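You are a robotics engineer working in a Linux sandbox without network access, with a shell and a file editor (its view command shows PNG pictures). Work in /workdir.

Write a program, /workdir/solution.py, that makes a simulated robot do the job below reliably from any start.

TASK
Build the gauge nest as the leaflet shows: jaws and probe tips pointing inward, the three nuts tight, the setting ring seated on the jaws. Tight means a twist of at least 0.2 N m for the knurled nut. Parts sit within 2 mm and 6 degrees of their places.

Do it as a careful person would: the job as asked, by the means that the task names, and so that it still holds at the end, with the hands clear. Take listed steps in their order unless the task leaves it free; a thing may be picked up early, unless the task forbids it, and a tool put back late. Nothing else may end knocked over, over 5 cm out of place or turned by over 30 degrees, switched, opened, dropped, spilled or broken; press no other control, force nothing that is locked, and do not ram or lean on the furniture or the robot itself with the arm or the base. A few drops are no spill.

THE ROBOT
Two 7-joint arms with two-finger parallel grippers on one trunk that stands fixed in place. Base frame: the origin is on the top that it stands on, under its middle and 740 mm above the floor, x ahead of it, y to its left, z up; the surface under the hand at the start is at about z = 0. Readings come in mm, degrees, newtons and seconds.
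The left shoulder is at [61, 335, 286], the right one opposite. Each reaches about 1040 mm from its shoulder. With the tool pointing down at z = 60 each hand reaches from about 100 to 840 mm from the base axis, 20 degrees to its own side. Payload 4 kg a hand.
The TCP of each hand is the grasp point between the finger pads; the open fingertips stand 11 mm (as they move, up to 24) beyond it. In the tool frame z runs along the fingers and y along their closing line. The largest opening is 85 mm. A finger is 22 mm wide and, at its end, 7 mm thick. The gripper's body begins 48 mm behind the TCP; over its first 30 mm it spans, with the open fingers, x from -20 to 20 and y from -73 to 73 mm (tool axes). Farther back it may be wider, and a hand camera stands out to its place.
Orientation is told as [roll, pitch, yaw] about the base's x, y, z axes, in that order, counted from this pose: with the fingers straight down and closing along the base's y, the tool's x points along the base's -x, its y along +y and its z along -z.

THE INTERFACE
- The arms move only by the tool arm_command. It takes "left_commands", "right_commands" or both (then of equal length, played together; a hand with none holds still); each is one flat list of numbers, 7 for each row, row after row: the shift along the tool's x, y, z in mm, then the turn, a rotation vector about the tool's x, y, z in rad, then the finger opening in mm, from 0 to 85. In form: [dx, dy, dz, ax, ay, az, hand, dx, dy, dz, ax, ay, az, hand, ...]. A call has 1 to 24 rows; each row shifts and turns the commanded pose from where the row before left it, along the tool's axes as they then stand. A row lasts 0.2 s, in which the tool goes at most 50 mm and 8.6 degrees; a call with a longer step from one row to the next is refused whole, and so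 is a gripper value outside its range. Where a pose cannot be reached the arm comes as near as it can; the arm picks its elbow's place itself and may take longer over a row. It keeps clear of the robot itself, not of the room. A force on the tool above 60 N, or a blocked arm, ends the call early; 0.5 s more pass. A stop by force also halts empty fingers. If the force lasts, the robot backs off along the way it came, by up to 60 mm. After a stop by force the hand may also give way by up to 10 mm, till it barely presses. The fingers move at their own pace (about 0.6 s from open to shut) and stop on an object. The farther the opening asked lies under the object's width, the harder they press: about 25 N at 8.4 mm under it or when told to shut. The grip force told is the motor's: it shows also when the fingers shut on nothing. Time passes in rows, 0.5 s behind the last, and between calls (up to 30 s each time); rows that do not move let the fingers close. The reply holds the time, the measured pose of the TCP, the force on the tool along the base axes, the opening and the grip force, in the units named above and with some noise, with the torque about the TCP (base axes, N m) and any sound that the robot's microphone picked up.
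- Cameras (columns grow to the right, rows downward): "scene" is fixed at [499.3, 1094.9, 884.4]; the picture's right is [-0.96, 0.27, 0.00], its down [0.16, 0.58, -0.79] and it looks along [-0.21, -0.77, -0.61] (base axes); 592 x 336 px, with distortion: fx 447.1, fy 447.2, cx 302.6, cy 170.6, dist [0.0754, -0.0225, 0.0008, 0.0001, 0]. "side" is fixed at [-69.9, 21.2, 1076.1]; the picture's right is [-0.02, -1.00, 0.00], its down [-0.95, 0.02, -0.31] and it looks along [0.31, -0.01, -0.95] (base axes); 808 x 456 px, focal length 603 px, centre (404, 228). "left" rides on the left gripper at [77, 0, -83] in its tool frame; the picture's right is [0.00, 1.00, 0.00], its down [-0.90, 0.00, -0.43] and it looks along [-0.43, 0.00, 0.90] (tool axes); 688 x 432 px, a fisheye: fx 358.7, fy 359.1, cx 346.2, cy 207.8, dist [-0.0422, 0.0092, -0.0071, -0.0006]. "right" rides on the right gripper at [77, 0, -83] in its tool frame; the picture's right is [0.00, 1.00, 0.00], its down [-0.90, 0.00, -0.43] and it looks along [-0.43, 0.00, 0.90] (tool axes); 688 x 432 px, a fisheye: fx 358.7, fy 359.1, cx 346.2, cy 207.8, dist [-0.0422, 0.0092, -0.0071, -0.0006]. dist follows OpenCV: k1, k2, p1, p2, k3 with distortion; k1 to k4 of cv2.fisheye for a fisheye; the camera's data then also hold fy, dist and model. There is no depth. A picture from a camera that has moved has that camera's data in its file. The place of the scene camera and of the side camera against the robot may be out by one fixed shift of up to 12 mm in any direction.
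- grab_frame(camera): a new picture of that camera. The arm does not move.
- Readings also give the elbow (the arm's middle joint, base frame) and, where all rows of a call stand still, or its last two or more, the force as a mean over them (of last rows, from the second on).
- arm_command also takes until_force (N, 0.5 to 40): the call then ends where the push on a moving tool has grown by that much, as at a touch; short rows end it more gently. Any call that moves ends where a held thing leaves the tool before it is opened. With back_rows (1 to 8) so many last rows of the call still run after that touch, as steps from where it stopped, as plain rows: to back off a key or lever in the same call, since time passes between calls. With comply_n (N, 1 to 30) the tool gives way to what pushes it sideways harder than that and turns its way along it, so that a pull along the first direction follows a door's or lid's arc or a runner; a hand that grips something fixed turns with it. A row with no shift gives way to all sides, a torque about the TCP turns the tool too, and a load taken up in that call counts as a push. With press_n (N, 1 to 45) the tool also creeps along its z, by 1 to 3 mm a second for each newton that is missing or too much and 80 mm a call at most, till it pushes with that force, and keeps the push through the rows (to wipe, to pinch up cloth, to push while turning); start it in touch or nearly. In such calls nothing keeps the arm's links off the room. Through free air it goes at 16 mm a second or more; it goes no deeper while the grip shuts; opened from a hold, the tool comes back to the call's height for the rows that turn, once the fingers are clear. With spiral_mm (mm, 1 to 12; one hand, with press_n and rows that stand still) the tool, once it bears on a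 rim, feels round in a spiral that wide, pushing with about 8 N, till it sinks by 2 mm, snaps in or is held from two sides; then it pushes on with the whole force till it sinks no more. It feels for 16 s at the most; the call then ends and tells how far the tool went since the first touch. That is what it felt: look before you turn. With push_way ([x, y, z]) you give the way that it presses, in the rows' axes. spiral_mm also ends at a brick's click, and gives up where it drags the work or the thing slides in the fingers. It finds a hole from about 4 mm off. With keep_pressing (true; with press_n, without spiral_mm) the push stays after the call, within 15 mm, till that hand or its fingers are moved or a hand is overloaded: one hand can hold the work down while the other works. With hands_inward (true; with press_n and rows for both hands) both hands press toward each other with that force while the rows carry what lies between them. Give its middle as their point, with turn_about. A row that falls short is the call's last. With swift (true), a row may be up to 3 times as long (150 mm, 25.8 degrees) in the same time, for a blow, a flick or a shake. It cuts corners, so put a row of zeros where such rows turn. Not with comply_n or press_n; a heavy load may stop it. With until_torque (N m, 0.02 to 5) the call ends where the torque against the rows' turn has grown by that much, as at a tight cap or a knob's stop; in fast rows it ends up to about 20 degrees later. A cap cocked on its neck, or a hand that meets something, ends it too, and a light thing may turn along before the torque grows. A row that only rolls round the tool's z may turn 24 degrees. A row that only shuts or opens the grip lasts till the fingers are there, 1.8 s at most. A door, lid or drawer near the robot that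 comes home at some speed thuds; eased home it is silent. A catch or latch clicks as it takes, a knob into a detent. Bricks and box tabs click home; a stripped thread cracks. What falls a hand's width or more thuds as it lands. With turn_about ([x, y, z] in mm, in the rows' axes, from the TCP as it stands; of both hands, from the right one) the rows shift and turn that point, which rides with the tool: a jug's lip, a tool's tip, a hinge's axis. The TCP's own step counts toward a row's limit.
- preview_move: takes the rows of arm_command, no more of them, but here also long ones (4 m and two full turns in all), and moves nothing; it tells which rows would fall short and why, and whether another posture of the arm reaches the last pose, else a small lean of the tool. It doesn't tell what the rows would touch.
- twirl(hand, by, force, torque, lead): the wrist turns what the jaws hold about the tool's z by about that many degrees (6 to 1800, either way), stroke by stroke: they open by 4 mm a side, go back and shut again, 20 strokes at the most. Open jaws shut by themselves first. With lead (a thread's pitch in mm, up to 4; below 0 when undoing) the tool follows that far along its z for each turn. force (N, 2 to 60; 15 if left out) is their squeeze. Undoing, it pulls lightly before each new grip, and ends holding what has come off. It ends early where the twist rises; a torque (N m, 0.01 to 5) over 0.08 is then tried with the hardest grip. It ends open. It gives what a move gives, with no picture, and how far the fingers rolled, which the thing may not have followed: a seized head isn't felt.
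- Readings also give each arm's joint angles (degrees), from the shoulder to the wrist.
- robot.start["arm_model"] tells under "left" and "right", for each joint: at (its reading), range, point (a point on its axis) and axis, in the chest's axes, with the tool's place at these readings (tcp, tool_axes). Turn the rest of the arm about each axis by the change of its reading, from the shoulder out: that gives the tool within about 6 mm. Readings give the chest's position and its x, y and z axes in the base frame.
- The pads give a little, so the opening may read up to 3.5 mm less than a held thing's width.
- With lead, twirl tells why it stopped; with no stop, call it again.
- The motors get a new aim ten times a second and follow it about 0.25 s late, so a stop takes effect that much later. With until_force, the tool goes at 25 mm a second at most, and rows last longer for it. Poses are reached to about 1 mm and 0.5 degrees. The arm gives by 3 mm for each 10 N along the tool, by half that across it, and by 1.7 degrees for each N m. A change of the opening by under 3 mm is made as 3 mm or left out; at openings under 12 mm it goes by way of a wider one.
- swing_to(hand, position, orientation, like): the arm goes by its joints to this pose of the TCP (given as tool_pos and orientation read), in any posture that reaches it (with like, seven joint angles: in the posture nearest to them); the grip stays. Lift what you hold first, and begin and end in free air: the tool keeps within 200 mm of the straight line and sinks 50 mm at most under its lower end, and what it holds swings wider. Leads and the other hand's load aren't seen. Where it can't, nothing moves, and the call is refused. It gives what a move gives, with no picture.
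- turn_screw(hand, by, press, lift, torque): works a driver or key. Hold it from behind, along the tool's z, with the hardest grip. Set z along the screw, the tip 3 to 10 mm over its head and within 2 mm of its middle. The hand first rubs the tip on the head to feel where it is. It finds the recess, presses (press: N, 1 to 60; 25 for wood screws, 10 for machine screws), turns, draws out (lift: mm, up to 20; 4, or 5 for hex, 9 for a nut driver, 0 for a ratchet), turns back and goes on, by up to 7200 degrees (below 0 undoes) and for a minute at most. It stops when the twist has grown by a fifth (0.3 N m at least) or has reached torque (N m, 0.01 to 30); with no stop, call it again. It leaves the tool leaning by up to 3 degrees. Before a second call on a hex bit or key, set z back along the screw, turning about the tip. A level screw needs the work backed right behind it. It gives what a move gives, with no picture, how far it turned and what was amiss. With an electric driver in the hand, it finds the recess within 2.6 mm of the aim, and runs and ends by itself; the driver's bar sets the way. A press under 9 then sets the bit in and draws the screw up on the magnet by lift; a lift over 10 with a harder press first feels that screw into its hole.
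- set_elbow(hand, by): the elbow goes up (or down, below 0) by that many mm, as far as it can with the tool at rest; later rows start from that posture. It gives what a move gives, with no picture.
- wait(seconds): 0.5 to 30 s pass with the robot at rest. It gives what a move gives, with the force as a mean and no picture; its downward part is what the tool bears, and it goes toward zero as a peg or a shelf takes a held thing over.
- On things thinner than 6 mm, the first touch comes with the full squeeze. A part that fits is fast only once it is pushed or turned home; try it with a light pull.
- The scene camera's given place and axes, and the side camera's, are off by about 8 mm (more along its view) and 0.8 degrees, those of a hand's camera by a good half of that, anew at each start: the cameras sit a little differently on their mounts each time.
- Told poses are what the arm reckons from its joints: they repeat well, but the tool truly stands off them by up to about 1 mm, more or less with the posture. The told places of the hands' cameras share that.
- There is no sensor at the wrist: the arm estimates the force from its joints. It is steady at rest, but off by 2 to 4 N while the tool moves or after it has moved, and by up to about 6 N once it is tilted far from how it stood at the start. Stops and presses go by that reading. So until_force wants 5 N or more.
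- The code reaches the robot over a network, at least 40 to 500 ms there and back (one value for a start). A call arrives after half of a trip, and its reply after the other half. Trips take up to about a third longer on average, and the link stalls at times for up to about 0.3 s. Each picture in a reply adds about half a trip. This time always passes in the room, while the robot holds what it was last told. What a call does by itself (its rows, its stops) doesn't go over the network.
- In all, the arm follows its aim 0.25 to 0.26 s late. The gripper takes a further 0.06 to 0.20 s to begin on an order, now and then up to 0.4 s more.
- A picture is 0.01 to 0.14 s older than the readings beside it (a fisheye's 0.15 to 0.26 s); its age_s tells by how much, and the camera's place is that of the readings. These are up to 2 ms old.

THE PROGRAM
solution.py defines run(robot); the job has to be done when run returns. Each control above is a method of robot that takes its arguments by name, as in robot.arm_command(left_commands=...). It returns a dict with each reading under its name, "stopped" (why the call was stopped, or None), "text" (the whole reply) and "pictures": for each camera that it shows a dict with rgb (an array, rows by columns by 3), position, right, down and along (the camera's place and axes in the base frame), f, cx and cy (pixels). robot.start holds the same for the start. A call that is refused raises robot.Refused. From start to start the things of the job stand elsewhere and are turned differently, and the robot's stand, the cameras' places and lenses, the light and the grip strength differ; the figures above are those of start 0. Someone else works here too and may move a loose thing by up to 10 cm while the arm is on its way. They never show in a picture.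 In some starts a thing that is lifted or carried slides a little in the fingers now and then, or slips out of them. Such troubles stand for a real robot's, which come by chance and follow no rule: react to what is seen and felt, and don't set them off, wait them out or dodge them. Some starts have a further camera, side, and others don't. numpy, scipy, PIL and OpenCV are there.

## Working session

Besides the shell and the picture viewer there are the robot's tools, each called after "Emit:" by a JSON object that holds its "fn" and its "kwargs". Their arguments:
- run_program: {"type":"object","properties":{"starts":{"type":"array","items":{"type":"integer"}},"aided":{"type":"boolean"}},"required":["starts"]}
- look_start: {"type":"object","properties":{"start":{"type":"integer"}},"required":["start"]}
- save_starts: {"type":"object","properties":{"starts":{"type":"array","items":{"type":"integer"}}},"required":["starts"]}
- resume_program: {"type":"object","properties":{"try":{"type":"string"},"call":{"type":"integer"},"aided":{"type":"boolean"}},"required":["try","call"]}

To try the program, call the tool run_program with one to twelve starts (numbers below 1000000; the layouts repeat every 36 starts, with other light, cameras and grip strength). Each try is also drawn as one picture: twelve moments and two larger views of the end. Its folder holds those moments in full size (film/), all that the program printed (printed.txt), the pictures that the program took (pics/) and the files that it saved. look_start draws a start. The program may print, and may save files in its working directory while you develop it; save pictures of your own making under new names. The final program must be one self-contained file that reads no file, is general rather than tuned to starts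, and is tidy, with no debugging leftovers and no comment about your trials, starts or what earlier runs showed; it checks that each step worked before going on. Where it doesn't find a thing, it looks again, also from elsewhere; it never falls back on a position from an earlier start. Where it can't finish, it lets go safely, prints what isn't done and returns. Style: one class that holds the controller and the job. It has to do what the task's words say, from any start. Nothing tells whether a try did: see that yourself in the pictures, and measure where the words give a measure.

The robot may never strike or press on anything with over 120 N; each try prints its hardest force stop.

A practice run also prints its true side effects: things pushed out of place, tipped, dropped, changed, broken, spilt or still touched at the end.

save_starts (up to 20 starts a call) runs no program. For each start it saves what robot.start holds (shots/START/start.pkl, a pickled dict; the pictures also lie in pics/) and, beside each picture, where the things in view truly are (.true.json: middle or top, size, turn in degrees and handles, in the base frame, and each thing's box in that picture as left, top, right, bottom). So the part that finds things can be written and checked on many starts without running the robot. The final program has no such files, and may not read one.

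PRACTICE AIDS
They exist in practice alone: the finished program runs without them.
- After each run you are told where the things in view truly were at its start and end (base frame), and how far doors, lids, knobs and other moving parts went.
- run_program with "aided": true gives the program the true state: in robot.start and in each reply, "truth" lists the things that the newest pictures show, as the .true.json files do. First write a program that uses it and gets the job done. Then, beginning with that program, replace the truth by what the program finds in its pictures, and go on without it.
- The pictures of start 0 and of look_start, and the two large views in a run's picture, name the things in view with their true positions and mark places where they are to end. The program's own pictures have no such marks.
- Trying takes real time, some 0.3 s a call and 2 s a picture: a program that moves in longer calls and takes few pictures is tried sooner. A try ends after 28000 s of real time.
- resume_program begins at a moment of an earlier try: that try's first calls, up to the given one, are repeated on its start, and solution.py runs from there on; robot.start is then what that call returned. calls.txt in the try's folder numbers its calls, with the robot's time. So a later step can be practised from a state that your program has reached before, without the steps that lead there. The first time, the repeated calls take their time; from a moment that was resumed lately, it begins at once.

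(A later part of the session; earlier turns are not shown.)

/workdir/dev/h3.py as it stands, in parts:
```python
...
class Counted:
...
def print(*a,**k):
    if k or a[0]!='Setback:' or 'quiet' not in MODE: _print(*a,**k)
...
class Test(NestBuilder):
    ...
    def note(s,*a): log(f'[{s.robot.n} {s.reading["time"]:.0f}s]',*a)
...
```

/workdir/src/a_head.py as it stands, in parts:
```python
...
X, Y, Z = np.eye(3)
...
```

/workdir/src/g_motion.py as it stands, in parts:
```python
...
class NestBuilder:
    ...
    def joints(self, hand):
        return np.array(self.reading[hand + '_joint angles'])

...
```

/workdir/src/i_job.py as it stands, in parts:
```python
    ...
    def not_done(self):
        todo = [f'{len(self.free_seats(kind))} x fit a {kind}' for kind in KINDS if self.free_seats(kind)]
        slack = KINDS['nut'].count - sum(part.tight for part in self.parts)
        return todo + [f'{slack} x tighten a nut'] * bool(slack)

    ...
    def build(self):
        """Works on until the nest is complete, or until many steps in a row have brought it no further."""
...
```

```bash
cd /workdir && sed -n 1795,2070p solution.py
```

```text
        self.lost_at, self.reviewed = (plan.part.pose[:3, 3] + line / 2) * [1, 1, 0], False

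    def pick(self, plan):
        """Looks at the part from close by, grips it and lifts it."""
        part, grasp, kind = plan.part, plan.grasp, plan.part.kind
        self.use(plan.hand)
        self.note_miss(part, grasp.pose @ grasp.hold)
        self.grip(grasp.opening)
        self.travel(plan.joints, hover_over(grasp.pose @ grasp.hold))
        view, doubted = self.look(), part.score < SURE
        part.pose = grasp.pose
        self.refine(part, view)
        if part.score < (0.7 if doubted else DOUBTFUL):
            self.forget(part)
            self.phantoms.append(part)
            self.lost_at = self.lost_at if doubted else foot_of(part.pose)
            self.take_stock(view, [kind])
            raise Setback(f'a {kind} is no longer where it was seen')
        goal = part.pose @ grasp.hold
        if (distance(part.pose, grasp.pose) > 8 or angle_between(part.pose, grasp.pose) > 10
                or finger_costs(self.relief_without(part), goal[None], grasp.width)[1][0] == np.inf):
            raise Setback(f'a {kind} lies otherwise than it seemed from afar')
        self.move(hover_over(goal, 0.6))
        if self.move(goal, step=5, until_force=8) or distance(goal, self.tool(self.hand)) > 3:
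            raise Setback(f'the fingers did not get down around a {kind}')
        self.grip(grasp.width - SQUEEZE)
        if abs(self.width(self.hand) - grasp.width) > 3.5:
            self.grip(grasp.opening)
            raise Setback(f'the fingers did not close on a {kind}')
        self.misses.pop()
        self.bare |= shade_of(part)
        self.forget(part)
        self.held = Record(**vars(grasp), kind=kind, part=part)
        self.update_relief()
        self.lift(HOVER)

    def release(self, pose, seat=None):
        held, self.held = self.held, None
        part = new_part(held.kind, pose)
        part.seat = seat
        self.parts.append(part)
        self.grip(held.width + 14)
        self.lift(HOVER)
        self.update_relief()
        return part

    def put_aside(self):
        """Sets the held part down on the bench."""
        place = self.staging(self.hand, self.held.part, self.held)
        if place is None:
            raise Setback(f'no free place for a {self.held.kind}')
        self.travel(place.joints, shift(z=HOVER) @ place.goal)
        self.move(shift(z=20) @ place.goal)
        self.move(place.goal, step=4, until_force=8)
        self.release(place.pose)

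    def measure_hold(self, view):
        """Finds how the part sits in the fingers now; one that has slid far has to be taken anew.

        One picture tells little of its distance, so for a small slide the likeliest place on its line of sight is taken.
        """
        held, shape, fair = self.held, SHAPES[self.held.kind], KINDS[self.held.kind].fair
        planned = inverse(FITS[held.kind].holds[held.rank].hold)
        best, middle = Record(support=0.0), middle_of(held.kind, planned)
        for pitch, along, down in itertools.product((0, -9, 9, -20, 20), (0, -4, 4), (0, 4, 8, 12, -4)):
            def placed(x):
                slide = nudge([along + x[0], x[1], down + x[2], 0, pitch + x[3], x[4]])
                return shift(*middle) @ slide @ shift(*-middle) @ planned
            x, support = fit_edges(lambda x: [(view, shape, view.tool @ placed(x))], (2, 0.5, 1.5, 2, 1), (7, 4, 3, 2, 2))
            if support > best.support + 0.03:
                best = Record(support=support, pose=placed(x))
            if best.support > 0.92 * fair:
                break
        if best.support < 0.6 * fair:
            raise Setback(f'a {held.kind} has slid out of its place in the fingers')
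        slide = middle_of(held.kind, best.pose) - middle
        if np.linalg.norm(slide) > 4.5 or angle_between(best.pose, planned) > 6:
            held.hold = inverse(best.pose)
            raise Setback(f'a {held.kind} has slid too far in the fingers')
        sight = unit(middle + slide - self.mount[self.hand][:3, 3])
        weighted = sight / np.square([0.8, 0.8, 1.2 + 0.4 * np.linalg.norm(slide)])
        held.hold = inverse(shift(*-sight * (weighted @ slide) / (weighted @ sight)) @ best.pose)

    def lower(self, goal):
        """Lets the held part down until it bears, feeling for the way in if it stands high; whether it is home."""
        def height():
            return self.tool(self.hand)[2, 3] - goal[2, 3]
        self.move(shift(z=-5) @ goal, step=4, until_force=8)
        for _ in range(2):
            if height() > FITS[self.held.kind].high:
                self.send([STILL] * 3, press_n=10, spiral_mm=2.5)
                self.aim[self.hand] = self.tool(self.hand)
        return -3 < height() <= FITS[self.held.kind].high

    def fit(self, seating):
        """Carries the held part to its seat, sets it in and checks it."""
        kind, place = self.held.kind, seating.place
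        stand = NUT_START if kind == 'nut' else 0.0
        self.travel(seating.joints, shift(z=HOVER) @ self.plate @ place @ self.held.hold)
        for _ in range(3):
            self.move(shift(z=FITS[kind].free + 14) @ self.plate @ place @ self.held.hold)
            view = self.look()
            self.measure_hold(view)
            view.screens += moved_solids(view.tool @ inverse(self.held.hold), SHAPES[kind].solids)
            seat = self.sight_plate(view) @ place
            self.move(shift(z=FITS[kind].free + 3) @ seat @ self.held.hold)
            if self.lower(shift(z=stand) @ seat @ self.held.hold):
                break
            self.lift(FITS[kind].free + 5)
        else:
            raise Setback(f'a {kind} does not go onto its seat')
        if kind == 'nut':
            self.move(shift(z=stand - 1.5) @ seat @ turn(Z, -12) @ self.held.hold)
        part = self.release(shift(z=stand) @ seat, seating.seat)
        self.reviewed &= kind != 'ring'
        if not self.sits(part, [self.look()]):
            self.give_up_on(part, f'a {kind} is not on its seat')

    def run_down(self, seat, hold, strokes):
        """Quick strokes on a nut, in a grip so light that it slips when the nut has come down."""
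        forward = [np.radians([0, 0, 0, 0, 0, STROKE / 7])] * 7
        steps, openings = [STILL, *forward, STILL, *np.negative(forward)], [NUT_WIDTH - 6] * 8 + [self.opening[self.hand]] * 8
        self.move(seat @ turn(Z, STROKE / 2) @ hold)
        for _ in range(strokes):
            if self.send(steps, openings, turn_about=inverse(hold)[:3, 3].tolist()):
                raise Setback('the fingers were stopped while turning a nut')

    def nip_up(self, seat, hold):
        """Slow strokes on a nut in a firm grip, with the twist read at each step there and back; whether it is tight.

        Each stroke draws it a little tighter, so it gets more of them where the twist is only just enough.
        """
        def twists(angles):
            readings = []
            for angle in angles:
                self.move(seat @ turn(Z, angle) @ hold)
                readings.append(self.reading[self.hand + '_wrist_torque'][2])
            return readings
        idle, gripped, opening = [], [], self.opening[self.hand]
        for count in range(1, 15):
            idle += twists(range(-12, 21, 8))
            self.grip(NUT_WIDTH - SQUEEZE - 2)
            if abs(self.width(self.hand) - NUT_WIDTH) > 3.5:
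                self.grip(opening)
                return False
            gripped.append(twists(range(16, -21, -4)))
            self.grip(opening)
            twist = np.mean(gripped[-4:], 0) - np.mean(idle[-20:])
            if count >= 2 and twist.mean() < 0.05:
                return False
            if count >= 4 and np.convolve(twist, np.ones(3) / 3, 'valid').max() > TIGHT + 0.1 * (count < 10):
                return True
        return False

    def tighten(self, nut):
        """Runs a nut down and draws it tight; the pads take it off their middle, to have room beside the jaw's wall."""
        hold, hands = FITS['nut'].holds[0].hold, (self.hand, OTHER[self.hand])
        plan = next(filter(None, (self.seat_plan(hand, 'nut', hold, [nut.seat]) for hand in hands)), None)
        if plan is None:
            raise Setback('no room to turn a nut')
        self.use(plan.hand)
        self.grip(NUT_WIDTH + 8)
        self.travel(plan.joints, shift(z=HOVER) @ self.plate @ plan.place @ hold)
        seat = self.sight_plate(self.look()) @ plan.place
        hold = shift(*plan.place[:3, :3].T @ unit(foot_of(plan.place)) * 6 + 1.5 * Z) @ hold
        self.move(shift(z=20) @ seat @ hold)
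        if self.move(seat @ hold, step=5, until_force=8):
            raise Setback('the fingers did not get down around a nut')
        for strokes in (40, 3, 3, 5, 8):
            self.run_down(seat, hold, strokes)
            if self.nip_up(seat, hold):
                nut.pose, nut.tight = seat, True
                break
        self.lift(HOVER)
        if not self.sits(nut, [self.look()]) and not nut.tight:
            self.give_up_on(nut, 'a nut has left its stud')
        if not nut.tight:
            raise Setback('a nut does not draw tight')

    # ---- the job

    def get_bearings(self):
        """Raises both hands, then finds the plate and the parts."""
        for self.hand in HANDS:
            self.lift(max(330 - self.aim[self.hand][2, 3], 0))
        for hand in HANDS[::-1]:
            if not self.calibrated or self.missing(SURE):
                self.use(hand)
                self.survey()
        if not self.calibrated:
            self.seen[:] = False
            raise Setback('the nest plate was not found')
        self.parked[self.hand] = next(iter(self.parking(self.hand)), self.joints(self.hand))

    def advance(self, kind):
        """Fits a part of the kind that is due, or brings a part nearer to that; what lies on the plate goes first."""
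        strays = [part for part in self.loose() if len(self.misses_on(part)) < 8
                  and off_plate(self.plate, corners_of(part.kind, part.pose)).min() < -6]
        parts = strays or self.loose(kind)
        plan = self.fitting_plan(parts) if len(strays) < 2 and parts[0].kind == kind else None
        if plan is None or plan.cost > 300:
            plan = self.moving_plan(parts) or plan
        if plan is None or len(self.misses_on(plan.part)) >= 4:
            stuck = [part for part in parts if len(self.misses_on(part)) >= 2 and part.score >= 0.7 and len(part.views) > 1]
            if drag := cheapest(filter(None, map(self.drag_plan, stuck))):
                return self.drag(drag)
        if plan:
            self.pick(plan)
            return self.fit(plan.seating) if hasattr(plan, 'seating') else self.put_aside()
        for part in parts:
            if view := self.examine(foot_of(part.pose), 260, part.views):
                self.refine(part, view)
            self.note_miss(part, part.pose)
            if part.score < DOUBTFUL:
                self.give_up_on(part, f'a {part.kind} is no longer where it was seen')
        raise Setback(f'no way to grasp a {parts[0].kind}')

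    def next_step(self):
        """Does what is due next; False when the nest is complete and checked."""
        slack = [part for part in self.parts if part.kind == 'nut' and part.seat is not None and not part.tight]
        due = [kind for kind in KINDS if self.free_seats(kind)]
        if self.aim[self.hand][2, 3] < 90:
            self.grip(self.opening[self.hand])
            self.lift(105 - self.aim[self.hand][2, 3])
        if self.held:
            self.put_aside()
        elif not self.calibrated:
            self.get_bearings()
        elif self.missing():
            self.search()
        elif slack:
            self.tighten(slack[0])
        elif not self.reviewed and any(part.seat is not None for part in self.parts):
            self.review()
        elif due:
            self.reviewed = True
            self.advance(due[0])
        else:
            return False
        return True

    def not_done(self):
        todo = [f'{len(self.free_seats(kind))} x fit a {kind}' for kind in KINDS if self.free_seats(kind)]
        slack = KINDS['nut'].count - sum(part.tight for part in self.parts)
        return todo + [f'{slack} x tighten a nut'] * bool(slack)

    def stand_clear(self):
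        """Lets go of what is still held, on whatever lies under it, and takes the hand away."""
        try:
            if self.held:
                self.move(shift(z=-self.aim[self.hand][2, 3]) @ self.aim[self.hand], step=5, until_force=8)
                self.release(self.tool(self.hand) @ inverse(self.held.hold))
            self.lift(max(150 - self.aim[self.hand][2, 3], 0))
            self.park(self.hand)
        except (Setback, self.robot.Refused) as setback:
            print('While standing clear:', setback)

    def build(self):
        """Works on until the nest is complete, or until many steps in a row have brought it no further."""
        best = 0
        while self.patience > 0:
            try:
                if not self.next_step():
                    break
            except (Setback, self.robot.Refused) as setback:
                print('Setback:', setback)
            done = sum((part.seat is not None) + part.tight for part in self.parts)
            self.patience -= 1
            if done > best:
                best, self.patience, self.refused = done, PATIENCE, {hand: [] for hand in HANDS}
        self.stand_clear()
        print('Not done: ' + '; '.join(self.not_done()) if self.not_done() else 'The gauge nest is built.')


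def run(robot):
    NestBuilder(robot).build()
```

```bash
cd /workdir && ls runs/041_start101; head -5 runs/041_start101/calls.txt | cut -c1-300; for s in 101 102 105; do echo == $s; grep -n -i -E "stop|left|refus" runs/041_start$s/calls.txt | grep -v left_commands | cut -c1-220 | head; done
```

```text
calls.txt
film
film.png
pics
printed.txt
solution.py
1 1.3 s arm_command
2 2.3 s arm_command
3 6.1 s swing_to
4 10.8 s swing_to
5 11.8 s arm_command
== 101
== 102
== 105
```

```bash
cd /workdir && for s in 101 102 105 106 100; do echo "== $s"; awk '{n=$4; d=$2-p; p=$2; if(n!="arm_command"){ if(c) printf "[%d arm %s-%s] ", c, f, l; c=0; printf "%s:%s ", $1, substr(n,1,2)} else {if(!c) f=$1; l=$1; c++}} END{print ""}' runs/041_start$s/calls.txt | grep -oE "\[[0-9]{2,} arm [0-9-]+\]" | tr '\n' ' '; echo; tail -1 runs/041_start$s/calls.txt; done; cat dev/h3.py | head -80; cat dev/build.py
```

```text
== 101
[512 arm 173-684] [457 arm 709-1165] [256 arm 1208-1463] [215 arm 1467-1681] 
1873 3091.6 s swing_to
== 102
[215 arm 125-339] [457 arm 364-820] [288 arm 845-1132] [266 arm 1136-1401] 
1584 2720.0 s swing_to
== 105
[232 arm 128-359] [528 arm 384-911] [215 arm 915-1129] [215 arm 1168-1382] 
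1550 2308.9 s swing_to
== 106
[457 arm 114-570] [266 arm 595-860] [249 arm 888-1136] 
1307 1847.8 s swing_to
== 100
[181 arm 125-305] [113 arm 330-442] [181 arm 469-649] 
806 1753.0 s swing_to
import zlib, traceback, os
class Counted:
    def __init__(s,robot,n=0): s.r=robot; s.n=n; s.start=robot.start; s.Refused=robot.Refused
    def __getattr__(s,k):
        f=getattr(s.r,k)
        def call(**a): s.n+=1; s.last=f(**a); return s.last
        return call
def six(A,B):
    D=inverse(A)@B; return np.r_[D[:3,3],rotation_between(A,B)].round(1)
_print=print
def print(*a,**k):
    if k or a[0]!='Setback:' or 'quiet' not in MODE: _print(*a,**k)
MODE=open('/workdir/dev/mode.txt').read().split()
class Test(NestBuilder):
    nv=0; tag=''; rec=None; gf=0
    def note(s,*a): log(f'[{s.robot.n} {s.reading["time"]:.0f}s]',*a)
    def state(s):
        h=s.hand; r=s.reading
        return f'F {np.round(r[h+"_contact_force"],0)} Mz {r[h+"_wrist_torque"][2]} w {s.width(h)} err {(s.tool(h)-s.aim[h])[:3,3].round(1)} {(r["stopped"] or "")[:50]}'
    def save(s):
        d={k:v for k,v in vars(s).items() if k not in('n0','redraw_map','robot','reading','views','relief','phantoms')}
        d['bare']=np.any([s.bare,*map(shade_of,s.parts)],0)
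        strip=lambda p:Record(**{**vars(p),'views':[]})
        d['parts']=[strip(p) for p in s.parts]; d['held']=s.held and Record(**{**vars(s.held),'part':strip(s.held.part)})
        d['last']={k:v for k,v in s.reading.items() if k.startswith(('left','right','time'))}
        os.makedirs('st',exist_ok=True); open(f'st/{s.robot.n}.pz','wb').write(zlib.compress(pickle.dumps(d),1))
    def next_step(s):
        s.save(); n=sum(p.seat is not None for p in s.parts); s.n0=min(getattr(s,'n0',99),n)
        if 'once' in MODE and n>s.n0: return False
        try: return super().next_step()
        except Setback as e: s.note('SETBACK',e); raise
    def look(s):
        v=super().look(); v.n=s.robot.n; os.makedirs('vw',exist_ok=True)
        pickle.dump(dict(jpg=cv2.imencode('.png',v.rgb)[1],hand=v.hand,tool=v.tool,pose=v.pose,focal=v.focal,centre=v.centre,dist=v.dist,screens=v.screens,tint=s.tint[v.hand],plate=s.plate,truth=s.robot.last.get('truth'),parts=[Record(**{**vars(p),'views':[]}) for p in s.parts]),open(f'vw/{v.n}.pkl','wb'))
        return v
    def call(s,c,**a):
        try: return super().call(c,**a)
        finally:
            r=s.reading; more=[(k,v) for k,v in r.items() if not k.startswith(('left_','right_','chest')) and k not in('text','pictures','truth','stopped','time') and 'allow a turn' not in k and not k.startswith('stopped')]
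            more=[m for m in more if m[0]!='stops so far']
            if more or (r['stopped'] and 'until_force' not in a): s.note('   TEXT',(r['stopped'] or '')[:70],more)
    def inspect(s,point,reach,unlike=(),aside=0.0):
        v=super().inspect(point,reach,unlike,aside); s.note('inspect',s.hand,point.round(),reach,'->',v.tool[:3,3].round() if v else None); return v
    def calibrate(s):
        m=s.mount[s.hand]; ok=super().calibrate(); s.note('calibrate',s.hand,ok,six(m,s.mount[s.hand]),s.plate[:3,3],round(heading(s.plate),2)); return ok
    def get_bearings(s):
        super().get_bearings(); s.note('STOCK',' '.join(f'{p.kind[0]}({p.pose[0,3]:.0f},{p.pose[1,3]:.0f}){p.score:.2f}' for p in sorted(s.parts,key=lambda p:p.kind)),bench_extent(s.bare,s.shoulders))
    def park(s,h):
        n=s.robot.n; super().park(h)
        if s.robot.n>n: s.note('park',h,s.aim[h][:3,3].round(),s.joints(h))
    def refine(s,p,v):
        P=p.pose; super().refine(p,v); s.note(' refine',p.kind,six(P,p.pose),round(p.score,2),*([] if p.pose[2,2]>.999 and p.pose[2,3]<7.5 else [p.pose[2].round(2)]))
    def pick(s,p):
        g=p.grasp; s.note('PICK',p.hand,p.part.kind,p.part.pose[:3,3].round(),'tilt %.0f w %d cost %.0f'%(np.degrees(np.arccos(min(-(g.pose@g.hold)[2,2],1))),g.width,p.cost),'seat %d'%p.seating.seat if hasattr(p,'seating') else 'MOVE')
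        super().pick(p); s.note(' lifted',s.state())
    def advance(s,kind):
        if 'drag' in MODE:
            s.dn=getattr(s,'dn',0)+1; ks=['nut','cradle','probe','jaw','ring']*2
            if s.dn>1: s.note('NOW',[(p.pose[:3,3].round(),p.pose[2,:3].round(1)) for p in s.loose(s.dk) if np.linalg.norm(p.pose[:2,3]-s.dp)<130])
            if s.dn>len(ks): raise KeyError
            global touches,_touches
            _touches=globals().get('_touches',touches); lean=(0,35,50,20)[(s.dn+int(s.robot.start['right_tool_pos'][0]))%4]
            touches=lambda *a:[t for t in _touches(*a) if t.cost==lean]
            plan=cheapest(filter(None,map(s.drag_plan,s.loose(ks[s.dn-1])[-2:])))
            s.dk=ks[s.dn-1]; s.dp=plan.part.pose[:2,3] if plan else np.zeros(2)
            return plan and s.drag(plan)
        super().advance(kind)
    def drag(s,p):
        s.note('DRAG',p.hand,p.part.kind,p.part.pose[:3,3].round(),(p.end-p.start)[:3,3].round(),p.start[:3,2].round(2),round(p.cost)); super().drag(p)
    def measure_hold(s,v):
        H=s.held.hold
        try: super().measure_hold(v)
        finally: s.note(' hold',six(inverse(H),inverse(s.held.hold)),'sup %.2f'%edge_support(v,SHAPES[s.held.kind],v.tool@inverse(s.held.hold)))
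    def sight_plate(s,v):
        P=super().sight_plate(v); s.note(' plate',six(s.plate,P),'sup %.2f'%edge_support(s.screened(v),PLATE,P)); return P
    def send(s,steps,openings=None,**o):
        r=super().send(steps,openings,**o)
        if s.rec is not None: s.rec.append(round(100*s.reading[s.hand+'_wrist_torque'][2])); s.gf=max(s.gf,s.reading[s.hand+'_gripper_force'])
        if 'turn_about' in o and (r or s.robot.n%8==0): s.note('  run',s.state(),s.joints(s.hand).round())
        if 'spiral_mm' in o: s.note('  spiral',s.tool(s.hand)[:3,3],s.state()[:40])
import sys,glob
src=''.join(open(f).read() for f in sorted(glob.glob('/workdir/src/*.py')))
for extra in sys.argv[1:]: src+='\n\n'+open('/workdir/dev/'+extra+'.py').read()
compile(src,'solution.py','exec')
open('/workdir/solution.py','w').write(src)
print(len(src.splitlines()),'lines')
```

```bash
cd /workdir && grep -l twirl runs/*/calls.txt | head -20; ls dev; cat notes* 2>/dev/null | head -50; sed -n 1,22p solution.py; sed -n 138,150p solution.py; sed -n 243,265p solution.py; sed -n 960,1003p solution.py
```

```text
runs/007_start0/calls.txt
runs/008_start0/calls.txt
runs/009_start0/calls.txt
runs/016_start0/calls.txt
runs/019_start0/calls.txt
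runs/020_start0/calls.txt
all.py
all.sh
base.py
build.py
cam.py
check.py
crop.py
ed.py
env.py
ev.sh
evalp.py
exp.txt
h1.py
h2.py
h3.py
h4.py
h5.py
layouts.json
lg.sh
lib0.py
mfit.py
mode.txt
mont.py
pairs.py
plan.py
q.py
resume.txt
shapes_p.py
showp.py
summ.py
t1.py
t2.py
t3.py
t4.py
t5.py
t6.py
t7.py
t8.py
t9.py
turn.py
turn.sh
why.py
x1.pkl
x_cam.pkl
x_tool.pkl
"""Builds the gauge nest: jaws, nuts, cradles, probes and the setting ring, in the leaflet's order.

Lengths are in mm and poses are 4 x 4 matrices, in the base frame unless a name says otherwise.
The hand cameras are calibrated on the nest plate; parts are found by colour and located by
fitting edge models; arm postures are planned against a model of the bench.
"""
import collections
import heapq
import itertools
from types import SimpleNamespace as Record

import cv2
import numpy as np
from scipy.spatial import ConvexHull
from scipy.spatial.transform import Rotation

HANDS, OTHER = ('left', 'right'), {'left': 'right', 'right': 'left'}
X, Y, Z = np.eye(3)


# ---------------------------------------------------------------- poses

                                for end in (0, 1)]))


# The plate's frame lies on the bench under its middle, with x through a stud. A part's x points inward
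# when it is fitted, and its frame lies under its middle (a probe's on its axis).
PLATE_RADIUS, PLATE_TOP = 107.6, 12.0
STUD_CIRCLE, STUD_TOP, DOWEL_CIRCLE, PIN_TOP = 64.0, 35.0, 36.0, 21.0
CRADLE_CIRCLE, CRADLE_HOLES = 78.0, 9.0
JAW_CIRCLE, JAW_STEP, JAW_WALL = 52.4, 14.0, 23.0
PROBE_LEVEL = 27.2


def rim_shape():
    shape.rods.append((np.zeros(3), Z, 40.0, spaced(26, 3) * 26))
    for k in range(12):
        add_solid(shape, np.vstack([circle((0, 0, z), Z, radius, np.array([k, k + 1]) / 12)[0]
                                    for z in (0, 26) for radius in (39.3, 31.6)]))
    return shape


PLATE_RIM, PLATE, NUT_BOSS = rim_shape(), plate_shape(), boss_shape()
SHAPES = {'jaw': jaw_shape(), 'nut': nut_shape(), 'cradle': cradle_shape(), 'probe': probe_shape(),
          'ring': ring_shape()}


def seats_of(kind):
    """The places of this kind of part in the plate's frame."""
    if kind == 'ring':
        return [shift(z=PLATE_TOP + JAW_STEP)]
    first, radius, level = {'jaw': (0, JAW_CIRCLE, 0), 'nut': (0, STUD_CIRCLE, JAW_STEP),
                            'cradle': (60, CRADLE_CIRCLE, 0), 'probe': (60, CRADLE_CIRCLE, PROBE_LEVEL)}[kind]
    return [turn(Z, first + 120 * k) @ shift(radius, 0, PLATE_TOP + level) @ turn(Z, 180) for k in range(3)]


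# ---------------------------------------------------------------- the gripper, in tool axes

# ---------------------------------------------------------------- grasps

def span(first, last, gap=3.0):
    return np.arange(first, last + 0.1, gap)


def pinch(axis, width, enough, cost, *patches):
    """A way to pinch a part: the closing axis and the points that the pads may bear on, of which enough are wanted."""
    return Record(axis=axis, width=width, enough=enough, cost=cost, points=np.vstack([box_corners(*p) for p in patches]))


PINCHES = {
    'jaw': [pinch(Y, 22, 16, 0, (span(-21, 21), [0], span(3, 12)), ([6, 9], [0], span(15, 21))),
            pinch(X, 49, 14, 8, ([0], span(-9, 9), span(3, 12)))],
    'nut': [pinch(Y, 26, 7, 0, ([0], [0], span(4, 13, 1)))],
    'cradle': [pinch(Y, 24, 12, 0, (span(-21, 21), [0], span(3, 9)), ([-20, -17, 17, 20], [0], span(12, 33))),
               pinch(X, 46, 16, 8, ([0], span(-9, 9), span(3, 21)))],
    'probe': [pinch(Y, 14, 10, 0, (span(-12, 12, 1.5), [0], [0])), pinch(X, 69, 1, 25, ([-1.2], [0], [0]))],
    'ring': [pinch(Y, 80, 6, 0, ([0], [0], span(2, 24, 2)))]}


def fitting_hold(tips, width, along=0.0, yaw=0.0, cost=0.0):
    """A way to hold a part for fitting, with the fingertips at a level on it; hold is the tool's pose in its frame."""
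    return Record(hold=shift(along, 0, tips + tip_reach(width)) @ turn(Z, yaw) @ DOWN, width=width, cost=cost)


# For each kind: the holds for fitting, its like turns about z where it lies and on its seat, how far over its seat
# it is free, how high it may seem to stand when it is home, and its radius.
FITS = {
    'jaw': Record(holds=[fitting_hold(2.5, 22, along, yaw, 2 * abs(along)) for along in (-2, 6, -10) for yaw in (0, 180)],
                  spins=[0], turns=[0], free=23, high=2.5, radius=28),
    'nut': Record(holds=[fitting_hold(2.5, 26)], spins=range(0, 360, 15), turns=[0, 180], free=9, high=1.7, radius=15),
    'cradle': Record(holds=[fitting_hold(2.5, 46, yaw=90), fitting_hold(2.5, 24, cost=40)],
                     spins=[0, 180], turns=[0, 180], free=9, high=2.5, radius=30),
    'probe': Record(holds=[fitting_hold(-5, 14, yaw=yaw) for yaw in (0, 180)],
                    spins=[0], turns=[0], free=16, high=2.5, radius=36),
    'ring': Record(holds=[fitting_hold(11.5, 80)], spins=range(0, 360, 15), turns=range(0, 360, 60), free=16, high=2.5,
                   radius=44)}
TILTS = (0, -8, 8, -16, 16, -27, 27, -36, 36, -45, 45, -54, 54, -63, 63)
HOVER, SQUEEZE = 70.0, 12.0
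NUT_WIDTH, NUT_START = 26.0, 5.8          # a nut meets the thread this far over its seat
STROKE, TIGHT = 58.0, 0.21                # degrees for each grip on a nut; the twist to reach, N m
```

```bash
cd /workdir && for s in 101 102 105; do echo "== $s"; awk '{n=$4; d=$2-p; p=$2; k=(n!="arm_command")?substr(n,1,2):(d>3.3?"R":"."); if(k==pk){c++}else{ if(pk!="") printf "%s%s@%s ", pk, (c>1?"x"c:""), f; c=1; f=$1}; pk=k} END{print ""}' runs/041_start$s/calls.txt | tr ' ' '\n' | awk -F'[x@]' '{ if ($0 ~ /^R/ && $0 ~ /x/ || ($0 ~ /^\.x/ && $2>25)) printf "%s ", $0} END{print ""}'; done
```

```text
== 101
Rx40@176 .x239@216 Rx3@455 .x52@458 Rx3@510 .x172@513 Rx40@712 .x239@752 Rx3@991 .x172@994 Rx40@1211 .x35@1251 Rx3@1286 .x171@1289 Rx40@1470 .x172@1510 
== 102
Rx40@128 .x172@168 Rx40@367 .x239@407 Rx3@646 .x172@649 Rx40@848 .x239@888 Rx2@1127 Rx40@1139 .x223@1179 
== 105
Rx40@131 .x189@171 Rx40@387 .x239@427 Rx3@666 .x239@669 Rx40@918 .x172@958 Rx40@1171 .x172@1211 
```

```bash
cd /workdir && cp solution.py final_041.py && sed -n 80,140p dev/h3.py; echo -----; cat dev/base.py; echo ----; cat dev/h5.py; cat dev/exp.txt; cat dev/lg.sh; cat dev/ed.py
```

```text
        if 'spiral_mm' in o: s.note('  spiral',s.tool(s.hand)[:3,3],s.state()[:40])
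        if 'push_way' in o: s.note('  dragged',s.tool(s.hand)[:3,3],s.state()[:40])
        if 'until_torque' in o: s.note('  stroke',s.state(),s.joints(s.hand).round())
        if 'until_force' in o and r: s.note('  touch',s.tool(s.hand)[:3,3],'w',s.width(s.hand))
        return r
    def lower(s,g):
        ok=super().lower(g); s.note(' lower',ok,six(g,s.tool(s.hand))); return ok
    def run_down(s,*a):
        if 'fast' not in MODE: super().run_down(*a)
    def nip_up(s,*a):
        if 'fast' in MODE: return True
        s.rec=[]; ok=super().nip_up(*a); R=np.array(s.rec[:len(s.rec)//17*17]).reshape(-1,17); s.note(' nip',ok,s.gf,len(R),*([(R[:,6:16].mean(0)-R[:,:5].mean()).round().astype(int),(R[:,6:16].mean(1)-R[:,:5].mean(1)).round().astype(int)] if len(R) else [])); s.rec=None; return ok
    def seat_score(s,p,V):
        if 'fast' in MODE and p.kind=='nut' and p.tight: p.pose=shift(z=NUT_START)@p.pose; return 1
        sc=super().seat_score(p,V); s.note(' sits',p.kind,sc and round(sc,2)); return sc
    def fit(s,seating):
        if 'toss' in MODE:
            if not hasattr(s,'rng'): s.rng=np.random.default_rng(int(abs(s.robot.start['right_tool_pos'][0])*100)); s.tossed={}
            k=s.held.kind
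            if s.tossed.get(k,0)<(1 if k in('ring','probe') else 2) and s.rng.random()<0.6:
                for _ in range(30):
                    a=s.aim[s.hand]; p=a[:3,3]+s.rng.random()*(s.plate[:3,3]-a[:3,3])*[1,1,0]; p[2]=95+20*s.rng.random()
                    T=shift(*p)@turn(Z,s.rng.random()*360)@turn(Y,s.rng.random()*(20 if k=='ring' else 30 if k=='nut' else 60))@turn(Z,s.rng.random()*360)@DOWN
                    f=s.posture(s.hand,T,margin=20)
                    if f and s.route(f.joints):
                        s.tossed[k]=s.tossed.get(k,0)+1; s.travel(f.joints,T); s.held=None; s.grip(85); s.lost_at,s.reviewed=p*[1,1,0],False
                        raise Setback(f'TOSSED {k} {p.round()}')
        super().fit(seating)
    def release(s,pose,seat=None):
        s.note(' release',pose[:3,3].round(),seat); return super().release(pose,seat)
def restore(robot,path,cls=Test):
    b=cls.__new__(cls); vars(b).update(pickle.loads(zlib.decompress(open(path,'rb').read())))
    b.robot,b.reading,b.views,b.phantoms=Counted(robot,int(path.split('/')[-1][:-3])),{**b.last,'stopped':None},[],[]
    b.redraw_map=b.update_relief; b.misses=getattr(b,'misses',[]); b.patience=40
    b.update_relief(); return b
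def run(robot):
    RESUME=open('/workdir/dev/resume.txt').read().strip()
    if RESUME: RESUME=min((f'/workdir/runs/{p}.pz' for p in RESUME.split()),key=lambda p:np.abs(np.array([pickle.loads(zlib.decompress(open(p,'rb').read()))['last'][k] for k in ('left_tool_pos','right_tool_pos')])-[robot.start['left_tool_pos'],robot.start['right_tool_pos']]).sum())
    b=restore(robot,RESUME) if RESUME else Test(Counted(robot))
    try: b.build()
    except Exception: log(traceback.format_exc()); print(traceback.format_exc()[-600:])
    b.note('END',b.not_done(),'cpu',time.process_time())
-----
import json, pickle, time
np.set_printoptions(suppress=True, precision=2, linewidth=200)
NAMES={'stepped jaw':'jaw','knurled nut':'nut','probe cradle':'cradle','gauge probe':'probe','setting ring':'ring'}
def layout_of(robot):
    D=json.load(open('/workdir/dev/layouts.json'))
    key=np.array(robot.start['right_tool_pos']+robot.start['left_tool_pos'])
    k=min(D,key=lambda k:np.abs(np.array(D[k]['key'])-key).sum())
    log('layout',k,np.abs(np.array(D[k]['key'])-key).sum())
    return D[k]
def true_pose(t):
    k=NAMES[t['name']]
    P=shift(*t['centre'][:2],7.0 if k=='probe' else 0)@turn(Z,t['yaw']+(180 if k in('jaw','probe') else 0))
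    return P@shift(1.2) if k=='probe' else P
def dev_heights(L):
    px,py=L['plate']; H=np.zeros(MAP_SIZE,np.int16); x,y=MAP_POINTS[...,0],MAP_POINTS[...,1]
    for cx,cy,half in ((px+265,py-100,290),(px+249,py+488,215)):
        T=[t for t in L['things'] if t['name']=='leaflet' and abs(t['centre'][1]-cy)<150]
        if T: cx,cy,half=*T[0]['centre'][:2],215
        m=(np.abs(y-cy)<half)&(x>cx-110); H[m]=np.maximum(H[m],np.clip(2*(x[m]-cx+110),0,275))
    H[np.hypot(x-px-55,y-py-316)<45]=70
    H[(np.abs(x-px+45)<62)&(np.abs(y-py+394)<27)]=23
    H[(y<py-660)|(x>px+400)]=2000
    return H
def keep(name,view,**more):
    v=dict(vars(view)); v['image']=np.clip(255*(view.image/255)**(1/1.4),0,255).round().astype(np.uint8) if 'rgb' not in v else None; v.update(more)
    pickle.dump(v,open(f'v_{name}.pkl','wb'))
_make_view=make_view
def make_view(p):
    v=_make_view(p); v.rgb=np.array(p['rgb']); return v
def log(*a):
    with open('log.txt','a') as f: print(*a,file=f)
def heading(pose):
    return float(np.degrees(np.arctan2(pose[1, 0], pose[0, 0])))
----
class Exp(Test):
    def yaw(s):
        T=s.robot.grab_frame(camera=s.hand)['truth']; T=T['things'] if isinstance(T,dict) else T
        t=min((t for t in T if t['name']=='knurled nut'),key=lambda t:np.linalg.norm(np.array(t['centre'][:2])-s.seat[:2,3]))
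        return round((t['yaw']-getattr(s,'y0',0)+180)%360-180)
    def M(s): return round(100*s.reading[s.hand+'_wrist_torque'][2])
    def go(s,a,off=(0,0,0),twist=6.0):
        return s.move(s.seat@turn(Z,a)@s.hold@shift(*off),twist=twist)
    def stroke(s,w,a=16,b=-20,off=(0,0,0),twist=4.0):
        s.go(a); s.grip(w)
        if any(off): s.go(a,off)
        s.go(b,off,twist); s.F=s.reading[s.hand+'_gripper_force']; s.C=np.round(s.reading[s.hand+'_contact_force']); m=s.M()
        if any(off): s.go(b)
        s.grip(34); return s.yaw()
    def undo(s):
        for _ in range(6):
            if s.stroke(12,-20,16)>22: break
        return [s.stroke(21,25,-25) for _ in range(2)]
    def nip_up(s,seat,hold):
        s.seat,s.hold=seat,hold; s.y0=s.yaw(); log('EXP y0',s.y0)
        exec(open('/workdir/dev/exp.txt').read(),globals(),{'s':s})
        raise KeyError('end')
def run(robot):
    b=restore(robot,'/workdir/runs/'+open('/workdir/dev/resume.txt').read().strip()+'.pz',Exp)
    try: b.build()
    except Exception: log(traceback.format_exc()[-300:])
    b.lift(70)
def reset(s):
    s.go(0)
    while s.stroke(12,-25,25)<30: pass
    return [s.stroke(20,29,-29,twist=8.3) for _ in range(4)][-1]
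def nip(s,a=20,b=-20,step=4,xo=0,zo=0,yo=0,drift=0,tilt=0):
    seat=s.seat; out=seat[:3,:3].T@unit(foot_of(seat)-foot_of(s.plate)); t=np.cross(Z,out)
    H=shift(*xo*out+zo*Z)@turn(out,tilt)@s.hold
    s.move(seat@turn(Z,a)@H); s.grip(12)
    for g in np.arange(a-step,b-.1,-step): s.move(seat@turn(Z,g)@shift(*t*(yo+drift*(a-g)/(a-b)))@H)
    s.grip(34); s.move(seat@turn(Z,b)@H); return s.yaw()
def trial(s,n=5,**k):
    r=reset(s); log(k,r,[nip(s,**k) for _ in range(n)])
globals().update(nip=nip,reset=reset,s=s,trial=trial)
trial(s,7); trial(s,a=28,b=-28); trial(s,xo=2.5); trial(s,xo=-3,a=12,b=-12); trial(s,zo=3); trial(s,zo=-2.5)
trial(s,yo=3.5); trial(s,yo=-3.5); trial(s,drift=3.5); trial(s,drift=-3.5); trial(s,tilt=6); trial(s,7)
#!/bin/bash
# usage: lg.sh run_dir [extra grep -v pattern]
grep -v -e ' inspect ' -e '^ *File' -e '^  *~' -e '^    [a-z]' -e 'TEXT None \[("[a-z]* joints allow' -e 'TEXT.*the force on the tool changed' ${2:+-e "$2"} /workdir/runs/$1/log.txt | sed 's/stopped in row \([0-9]*\) ([a-z]* hand): /stop@\1 /; s/\(\.\) /  /g; s/  */ /g; s/\[ /[/g; s/ \]/]/g; s/; the commanded.*//; s/ F \[.*stop@.*//; s/-0 /0 /g' | cut -c1-${W:-150}
def sub(path,old,new):
    s=open(path).read(); assert s.count(old)==1,(path,old[:40],s.count(old)); open(path,'w').write(s.replace(old,new))
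def between(path,a,b,new):
    s=open(path).read(); i=s.index(a); j=s.index(b,i); open(path,'w').write(s[:i]+new+s[j:])
J,G,F,S,FI,H,P='src/i_job.py','src/g_motion.py','src/f_grasp.py','src/h_stock.py','src/f_find.py','dev/h3.py','dev/plan.py'
```

```bash
cd /workdir && for r in 007 008 009 016 019 020; do echo "== $r"; grep -c twirl runs/${r}_start0/calls.txt; grep -n -B1 -A3 "twirl(" runs/${r}_start0/solution.py | head -12 | cut -c1-200; done; head -c 3000 runs/009_start0/printed.txt
```

```text
== 007
2
851-    for by in (360,360):
852:        b.reading=robot.twirl(hand=h,by=by,lead=1.0,torque=0.35); b.aim[h]=b.tool(h); print(b.reading['text'][-400:]); b.show(h,'twirl'); print(b.joints(h),[k for k in b.reading if not k.startswit
== 008
5
11-        print()
12:    show(robot.twirl(hand=h,by=1800,lead=0.05,torque=0.35))
13-    print([t for t in robot.grab_frame(camera=h)['truth'] if 'nut' in t['name']])
14:    show(robot.twirl(hand=h,by=60,lead=0.05,torque=0.45))
15-    print([t for t in robot.grab_frame(camera=h)['truth'] if 'nut' in t['name']])
16:    show(robot.twirl(hand=h,by=60,torque=0.8))
17-    print([t for t in robot.grab_frame(camera=h)['truth'] if 'nut' in t['name']])
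== 009
8
6-    nut=lambda:print([(t['centre'],t['yaw']) for t in robot.grab_frame(camera=h)['truth'] if 'nut' in t['name'] and t['centre'][2]>20])
7:    show(robot.twirl(hand=h,by=720,lead=0.05,torque=0.35)); nut()
8:    show(robot.twirl(hand=h,by=60,lead=0.05,torque=0.35)); nut()
9:    show(robot.twirl(hand=h,by=60,lead=0.05,torque=0.6)); nut()
10-    show(robot.arm_command(right_commands=[0]*6+[10]))
11-    for k in range(4):
12-        show(robot.arm_command(right_commands=[0]*5+[0.04,10]+([0]*6+[10])*2))
== 016
4
1953-    for tq in (0.2,0.25,0.3,0.4):
1954:        r=robot.twirl(hand='right',by=60,force=40,torque=tq,lead=1.0); log('twirl',tq,r['stopped'],[l for l in r['text'].split('\n') if not l.startswith(('left_','right_','chest','time'))][:6],ya
1955-        s.reading=r; s.aim['right']=s.tool('right'); s.grip(34); s.move(seat@shift(z=1.5)@fitting_hold('nut'))
1956-    s.lift(70)
== 019
5
1953-    for k in range(5):
1954:        t=s.reading['time']; r=robot.twirl(hand='right',by=60,force=60,torque=1,lead=0.1); log('twirl',r['stopped'],round(r['time']-t,1),yaw())
1955-        s.reading=r; s.aim['right']=s.tool('right'); s.grip(34); s.move(seat@shift(z=0.5)@fitting_hold('nut'))
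1956-    s.lift(70)
== 020
7
1949-    def tw(force,hold,by=36):
1950:        s.move(seat@turn(Z,by/2)@hold); t=s.reading['time']; r=robot.twirl(hand='right',by=by,force=force,torque=1); s.reading=r; s.aim['right']=s.tool('right'); o=six(seat@hold,s.tool('right'))[
1951-        return f"{yaw()[0]} {r['time']-t:.1f}s {r['stopped']} {o} w{w}"
1952-    mid=fitting_hold('nut')
1953-    log('centre 4',[stroke(12,1,15,36,shift(z=-1.5)@mid) for _ in range(4)])
{'stopped': 'the twist at the wrist rose to the torque asked for', 'time': 344.8, 'tool_pos': [307.0, 55.6, 60.4], 'orientation': [0.7, -2.0, 134.6], 'contact_force': [0.4, -1.3, 1.9], 'mean force': [0.38, -1.39, 1.82], 'wrist_torque': [0.07, -0.01, 0.09], 'grip_width': 37.5, 'gripper_force': 0.0, 'joint angles': [65.4, 38.9, 14.5, 103.0, -17.2, 40.6, -86.2], 'fingers rolled': 458.0, 'strokes': 6}
[([306.0, 56.0, 33.0], -47.0)]
{'stopped': None, 'time': 353.0, 'tool_pos': [306.9, 56.4, 60.6], 'orientation': [2.2, -0.2, 74.8], 'contact_force': [0.8, -0.6, -0.5], 'mean force': [1.09, -0.91, 0.49], 'wrist_torque': [-0.06, 0.16, 0.13], 'grip_width': 38.4, 'gripper_force': 0.2, 'joint angles': [75.8, 41.4, 30.6, 103.1, -31.6, 45.1, -133.3], 'fingers rolled': 60.0, 'strokes': 1}
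[([306.0, 56.0, 33.0], -47.0)]
{'stopped': 'the grip shut on nothing', 'time': 370.0, 'tool_pos': [308.7, 56.6, 64.2], 'orientation': [2.3, -0.9, 88.6], 'contact_force': [0.4, -0.6, 2.1], 'mean force': [0.95, -0.56, 1.59], 'wrist_torque': [0.03, 0.18, 0.04], 'grip_width': 0.0, 'gripper_force': 20.4, 'joint angles': [73.1, 40.3, 26.9, 102.7, -28.3, 44.4, -122.1], 'fingers rolled': 37.0, 'strokes': 1}
[([306.0, 56.0, 33.0], -47.0)]
{'stopped': None, 'time': 371.2, 'tool_pos': [309.0, 56.8, 64.7], 'orientation': [2.2, -1.0, 88.6], 'contact_force': [1.1, 0.0, 2.8], 'mean force': [0.81, -0.22, 2.24], 'wrist_torque': [-0.03, 0.21, 0.07], 'grip_width': 9.7, 'gripper_force': 0.1, 'joint angles': [73.1, 40.3, 26.9, 102.7, -28.3, 44.5, -122.1], "joints allow a turn about the tool's z of": [80.0, -360.0]}
{'stopped': None, 'time': 372.4, 'tool_pos': [309.2, 57.1, 64.7], 'orientation': [2.2, -1.0, 86.3], 'contact_force': [1.3, -1.0, 4.0], 'mean force': [1.24, -0.93, 3.9], 'wrist_torque': [-0.03, 0.19, 0.08], 'grip_width': 9.9, 'gripper_force': 0.2, 'joint angles': [73.5, 40.3, 27.5, 102.8, -28.9, 44.4, -123.8], "joints allow a turn about the tool's z of": [80.0, -360.0]}
{'stopped': None, 'time': 373.5, 'tool_pos': [309.2, 56.9, 64.7], 'orientation': [2.1, -1.2, 84.0], 'contact_force': [1.3, -0.5, 4.9], 'mean force': [1.23, -0.6, 4.94], 'wrist_torque': [0.2, 0.21, 0.08], 'grip_width': 9.9, 'gripper_force': 0.1, 'joint angles': [73.9, 40.3, 28.1, 103.2, -29.5, 44.2, -125.5], "joints allow a turn about the tool's z of": [80.0, -360.0]}
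{'stopped': None, 'time': 374.7, 'tool_pos': [309.3, 56.7, 64.5], 'orientation': [2.0, -0.9, 81.8], 'contact_force': [-0.5, -1.9, 3.9], 'mean force': [-0.5, -1.99, 4.09], 'wrist_torque': [0.2, -0.01, 0.02], 'grip_width': 9.9, 'gripper_force': 0.0, 'joint angles': [74.4, 40.5, 28.8, 103.0, -29.9, 44.5, -127.5], "joints allow a turn about the tool's z of": [80.0, -360.0]}
{'stopped': None, 'time': 375.8, 'tool_pos': [309.5, 56.9, 64.5], 'orientation': [2.0, -0.9, 79.4], 'contact_force': [-0.1, -1.7, 4.5], 'mean force': [-0.11, -1.71, 4.45], 'wrist_torque': [0.12, -0.06, 0.09], 'grip_width': 9.9, 'gripper_force': 0.0, 'joint angles': [74.8, 40.5, 29.4, 103.2, -30
```

```bash
cd /workdir && cat > dev/h6.py <<'EOF'
class Diag(Test):
    def yaw(s):
        T=s.robot.r.grab_frame(camera=s.hand)['truth']; T=T['things'] if isinstance(T,dict) else T
        T=[t for t in T if t['name']=='knurled nut']
        if not T: return None
        t=min(T,key=lambda t:np.linalg.norm(np.array(t['centre'][:2])-s.seat_[:2,3]))
        return round(t['yaw'])
    def run_down(s,seat,hold,strokes):
        s.seat_=seat; Y=[]
        try:
            if strokes>20:
                NestBuilder.run_down(s,seat,hold,strokes-14); strokes=14
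            for k in range(strokes):
                NestBuilder.run_down(s,seat,hold,1); Y.append(s.yaw())
        finally: s.note('RUN',Y,s.reading['stopped'])
    def grip(s,o):
        super().grip(o)
        if s.rec is not None and o>30: s.ys.append(s.yaw())
    def nip_up(s,*a):
        s.rec=[]; s.ys=[]; ok=NestBuilder.nip_up(s,*a); R=np.array(s.rec[:len(s.rec)//17*17]).reshape(-1,17)
        s.note('NIP',ok,s.hand,s.gf,len(R),s.ys,s.joints(s.hand).round())
        for r in R: log('    ',r[:5],r[5],r[6:16],r[16])
        s.rec=None; return ok
    def next_step(s):
        if sum(p.tight for p in s.parts)==3: return False
        return super().next_step()
def run(robot):
    b=Diag(Counted(robot))
    try: b.build()
    except Exception: log(traceback.format_exc()); print(traceback.format_exc()[-600:])
    b.note('END',b.not_done(),'cpu',time.process_time())
EOF
python3 dev/build.py base h3 h6
```

```text
2261 lines
```

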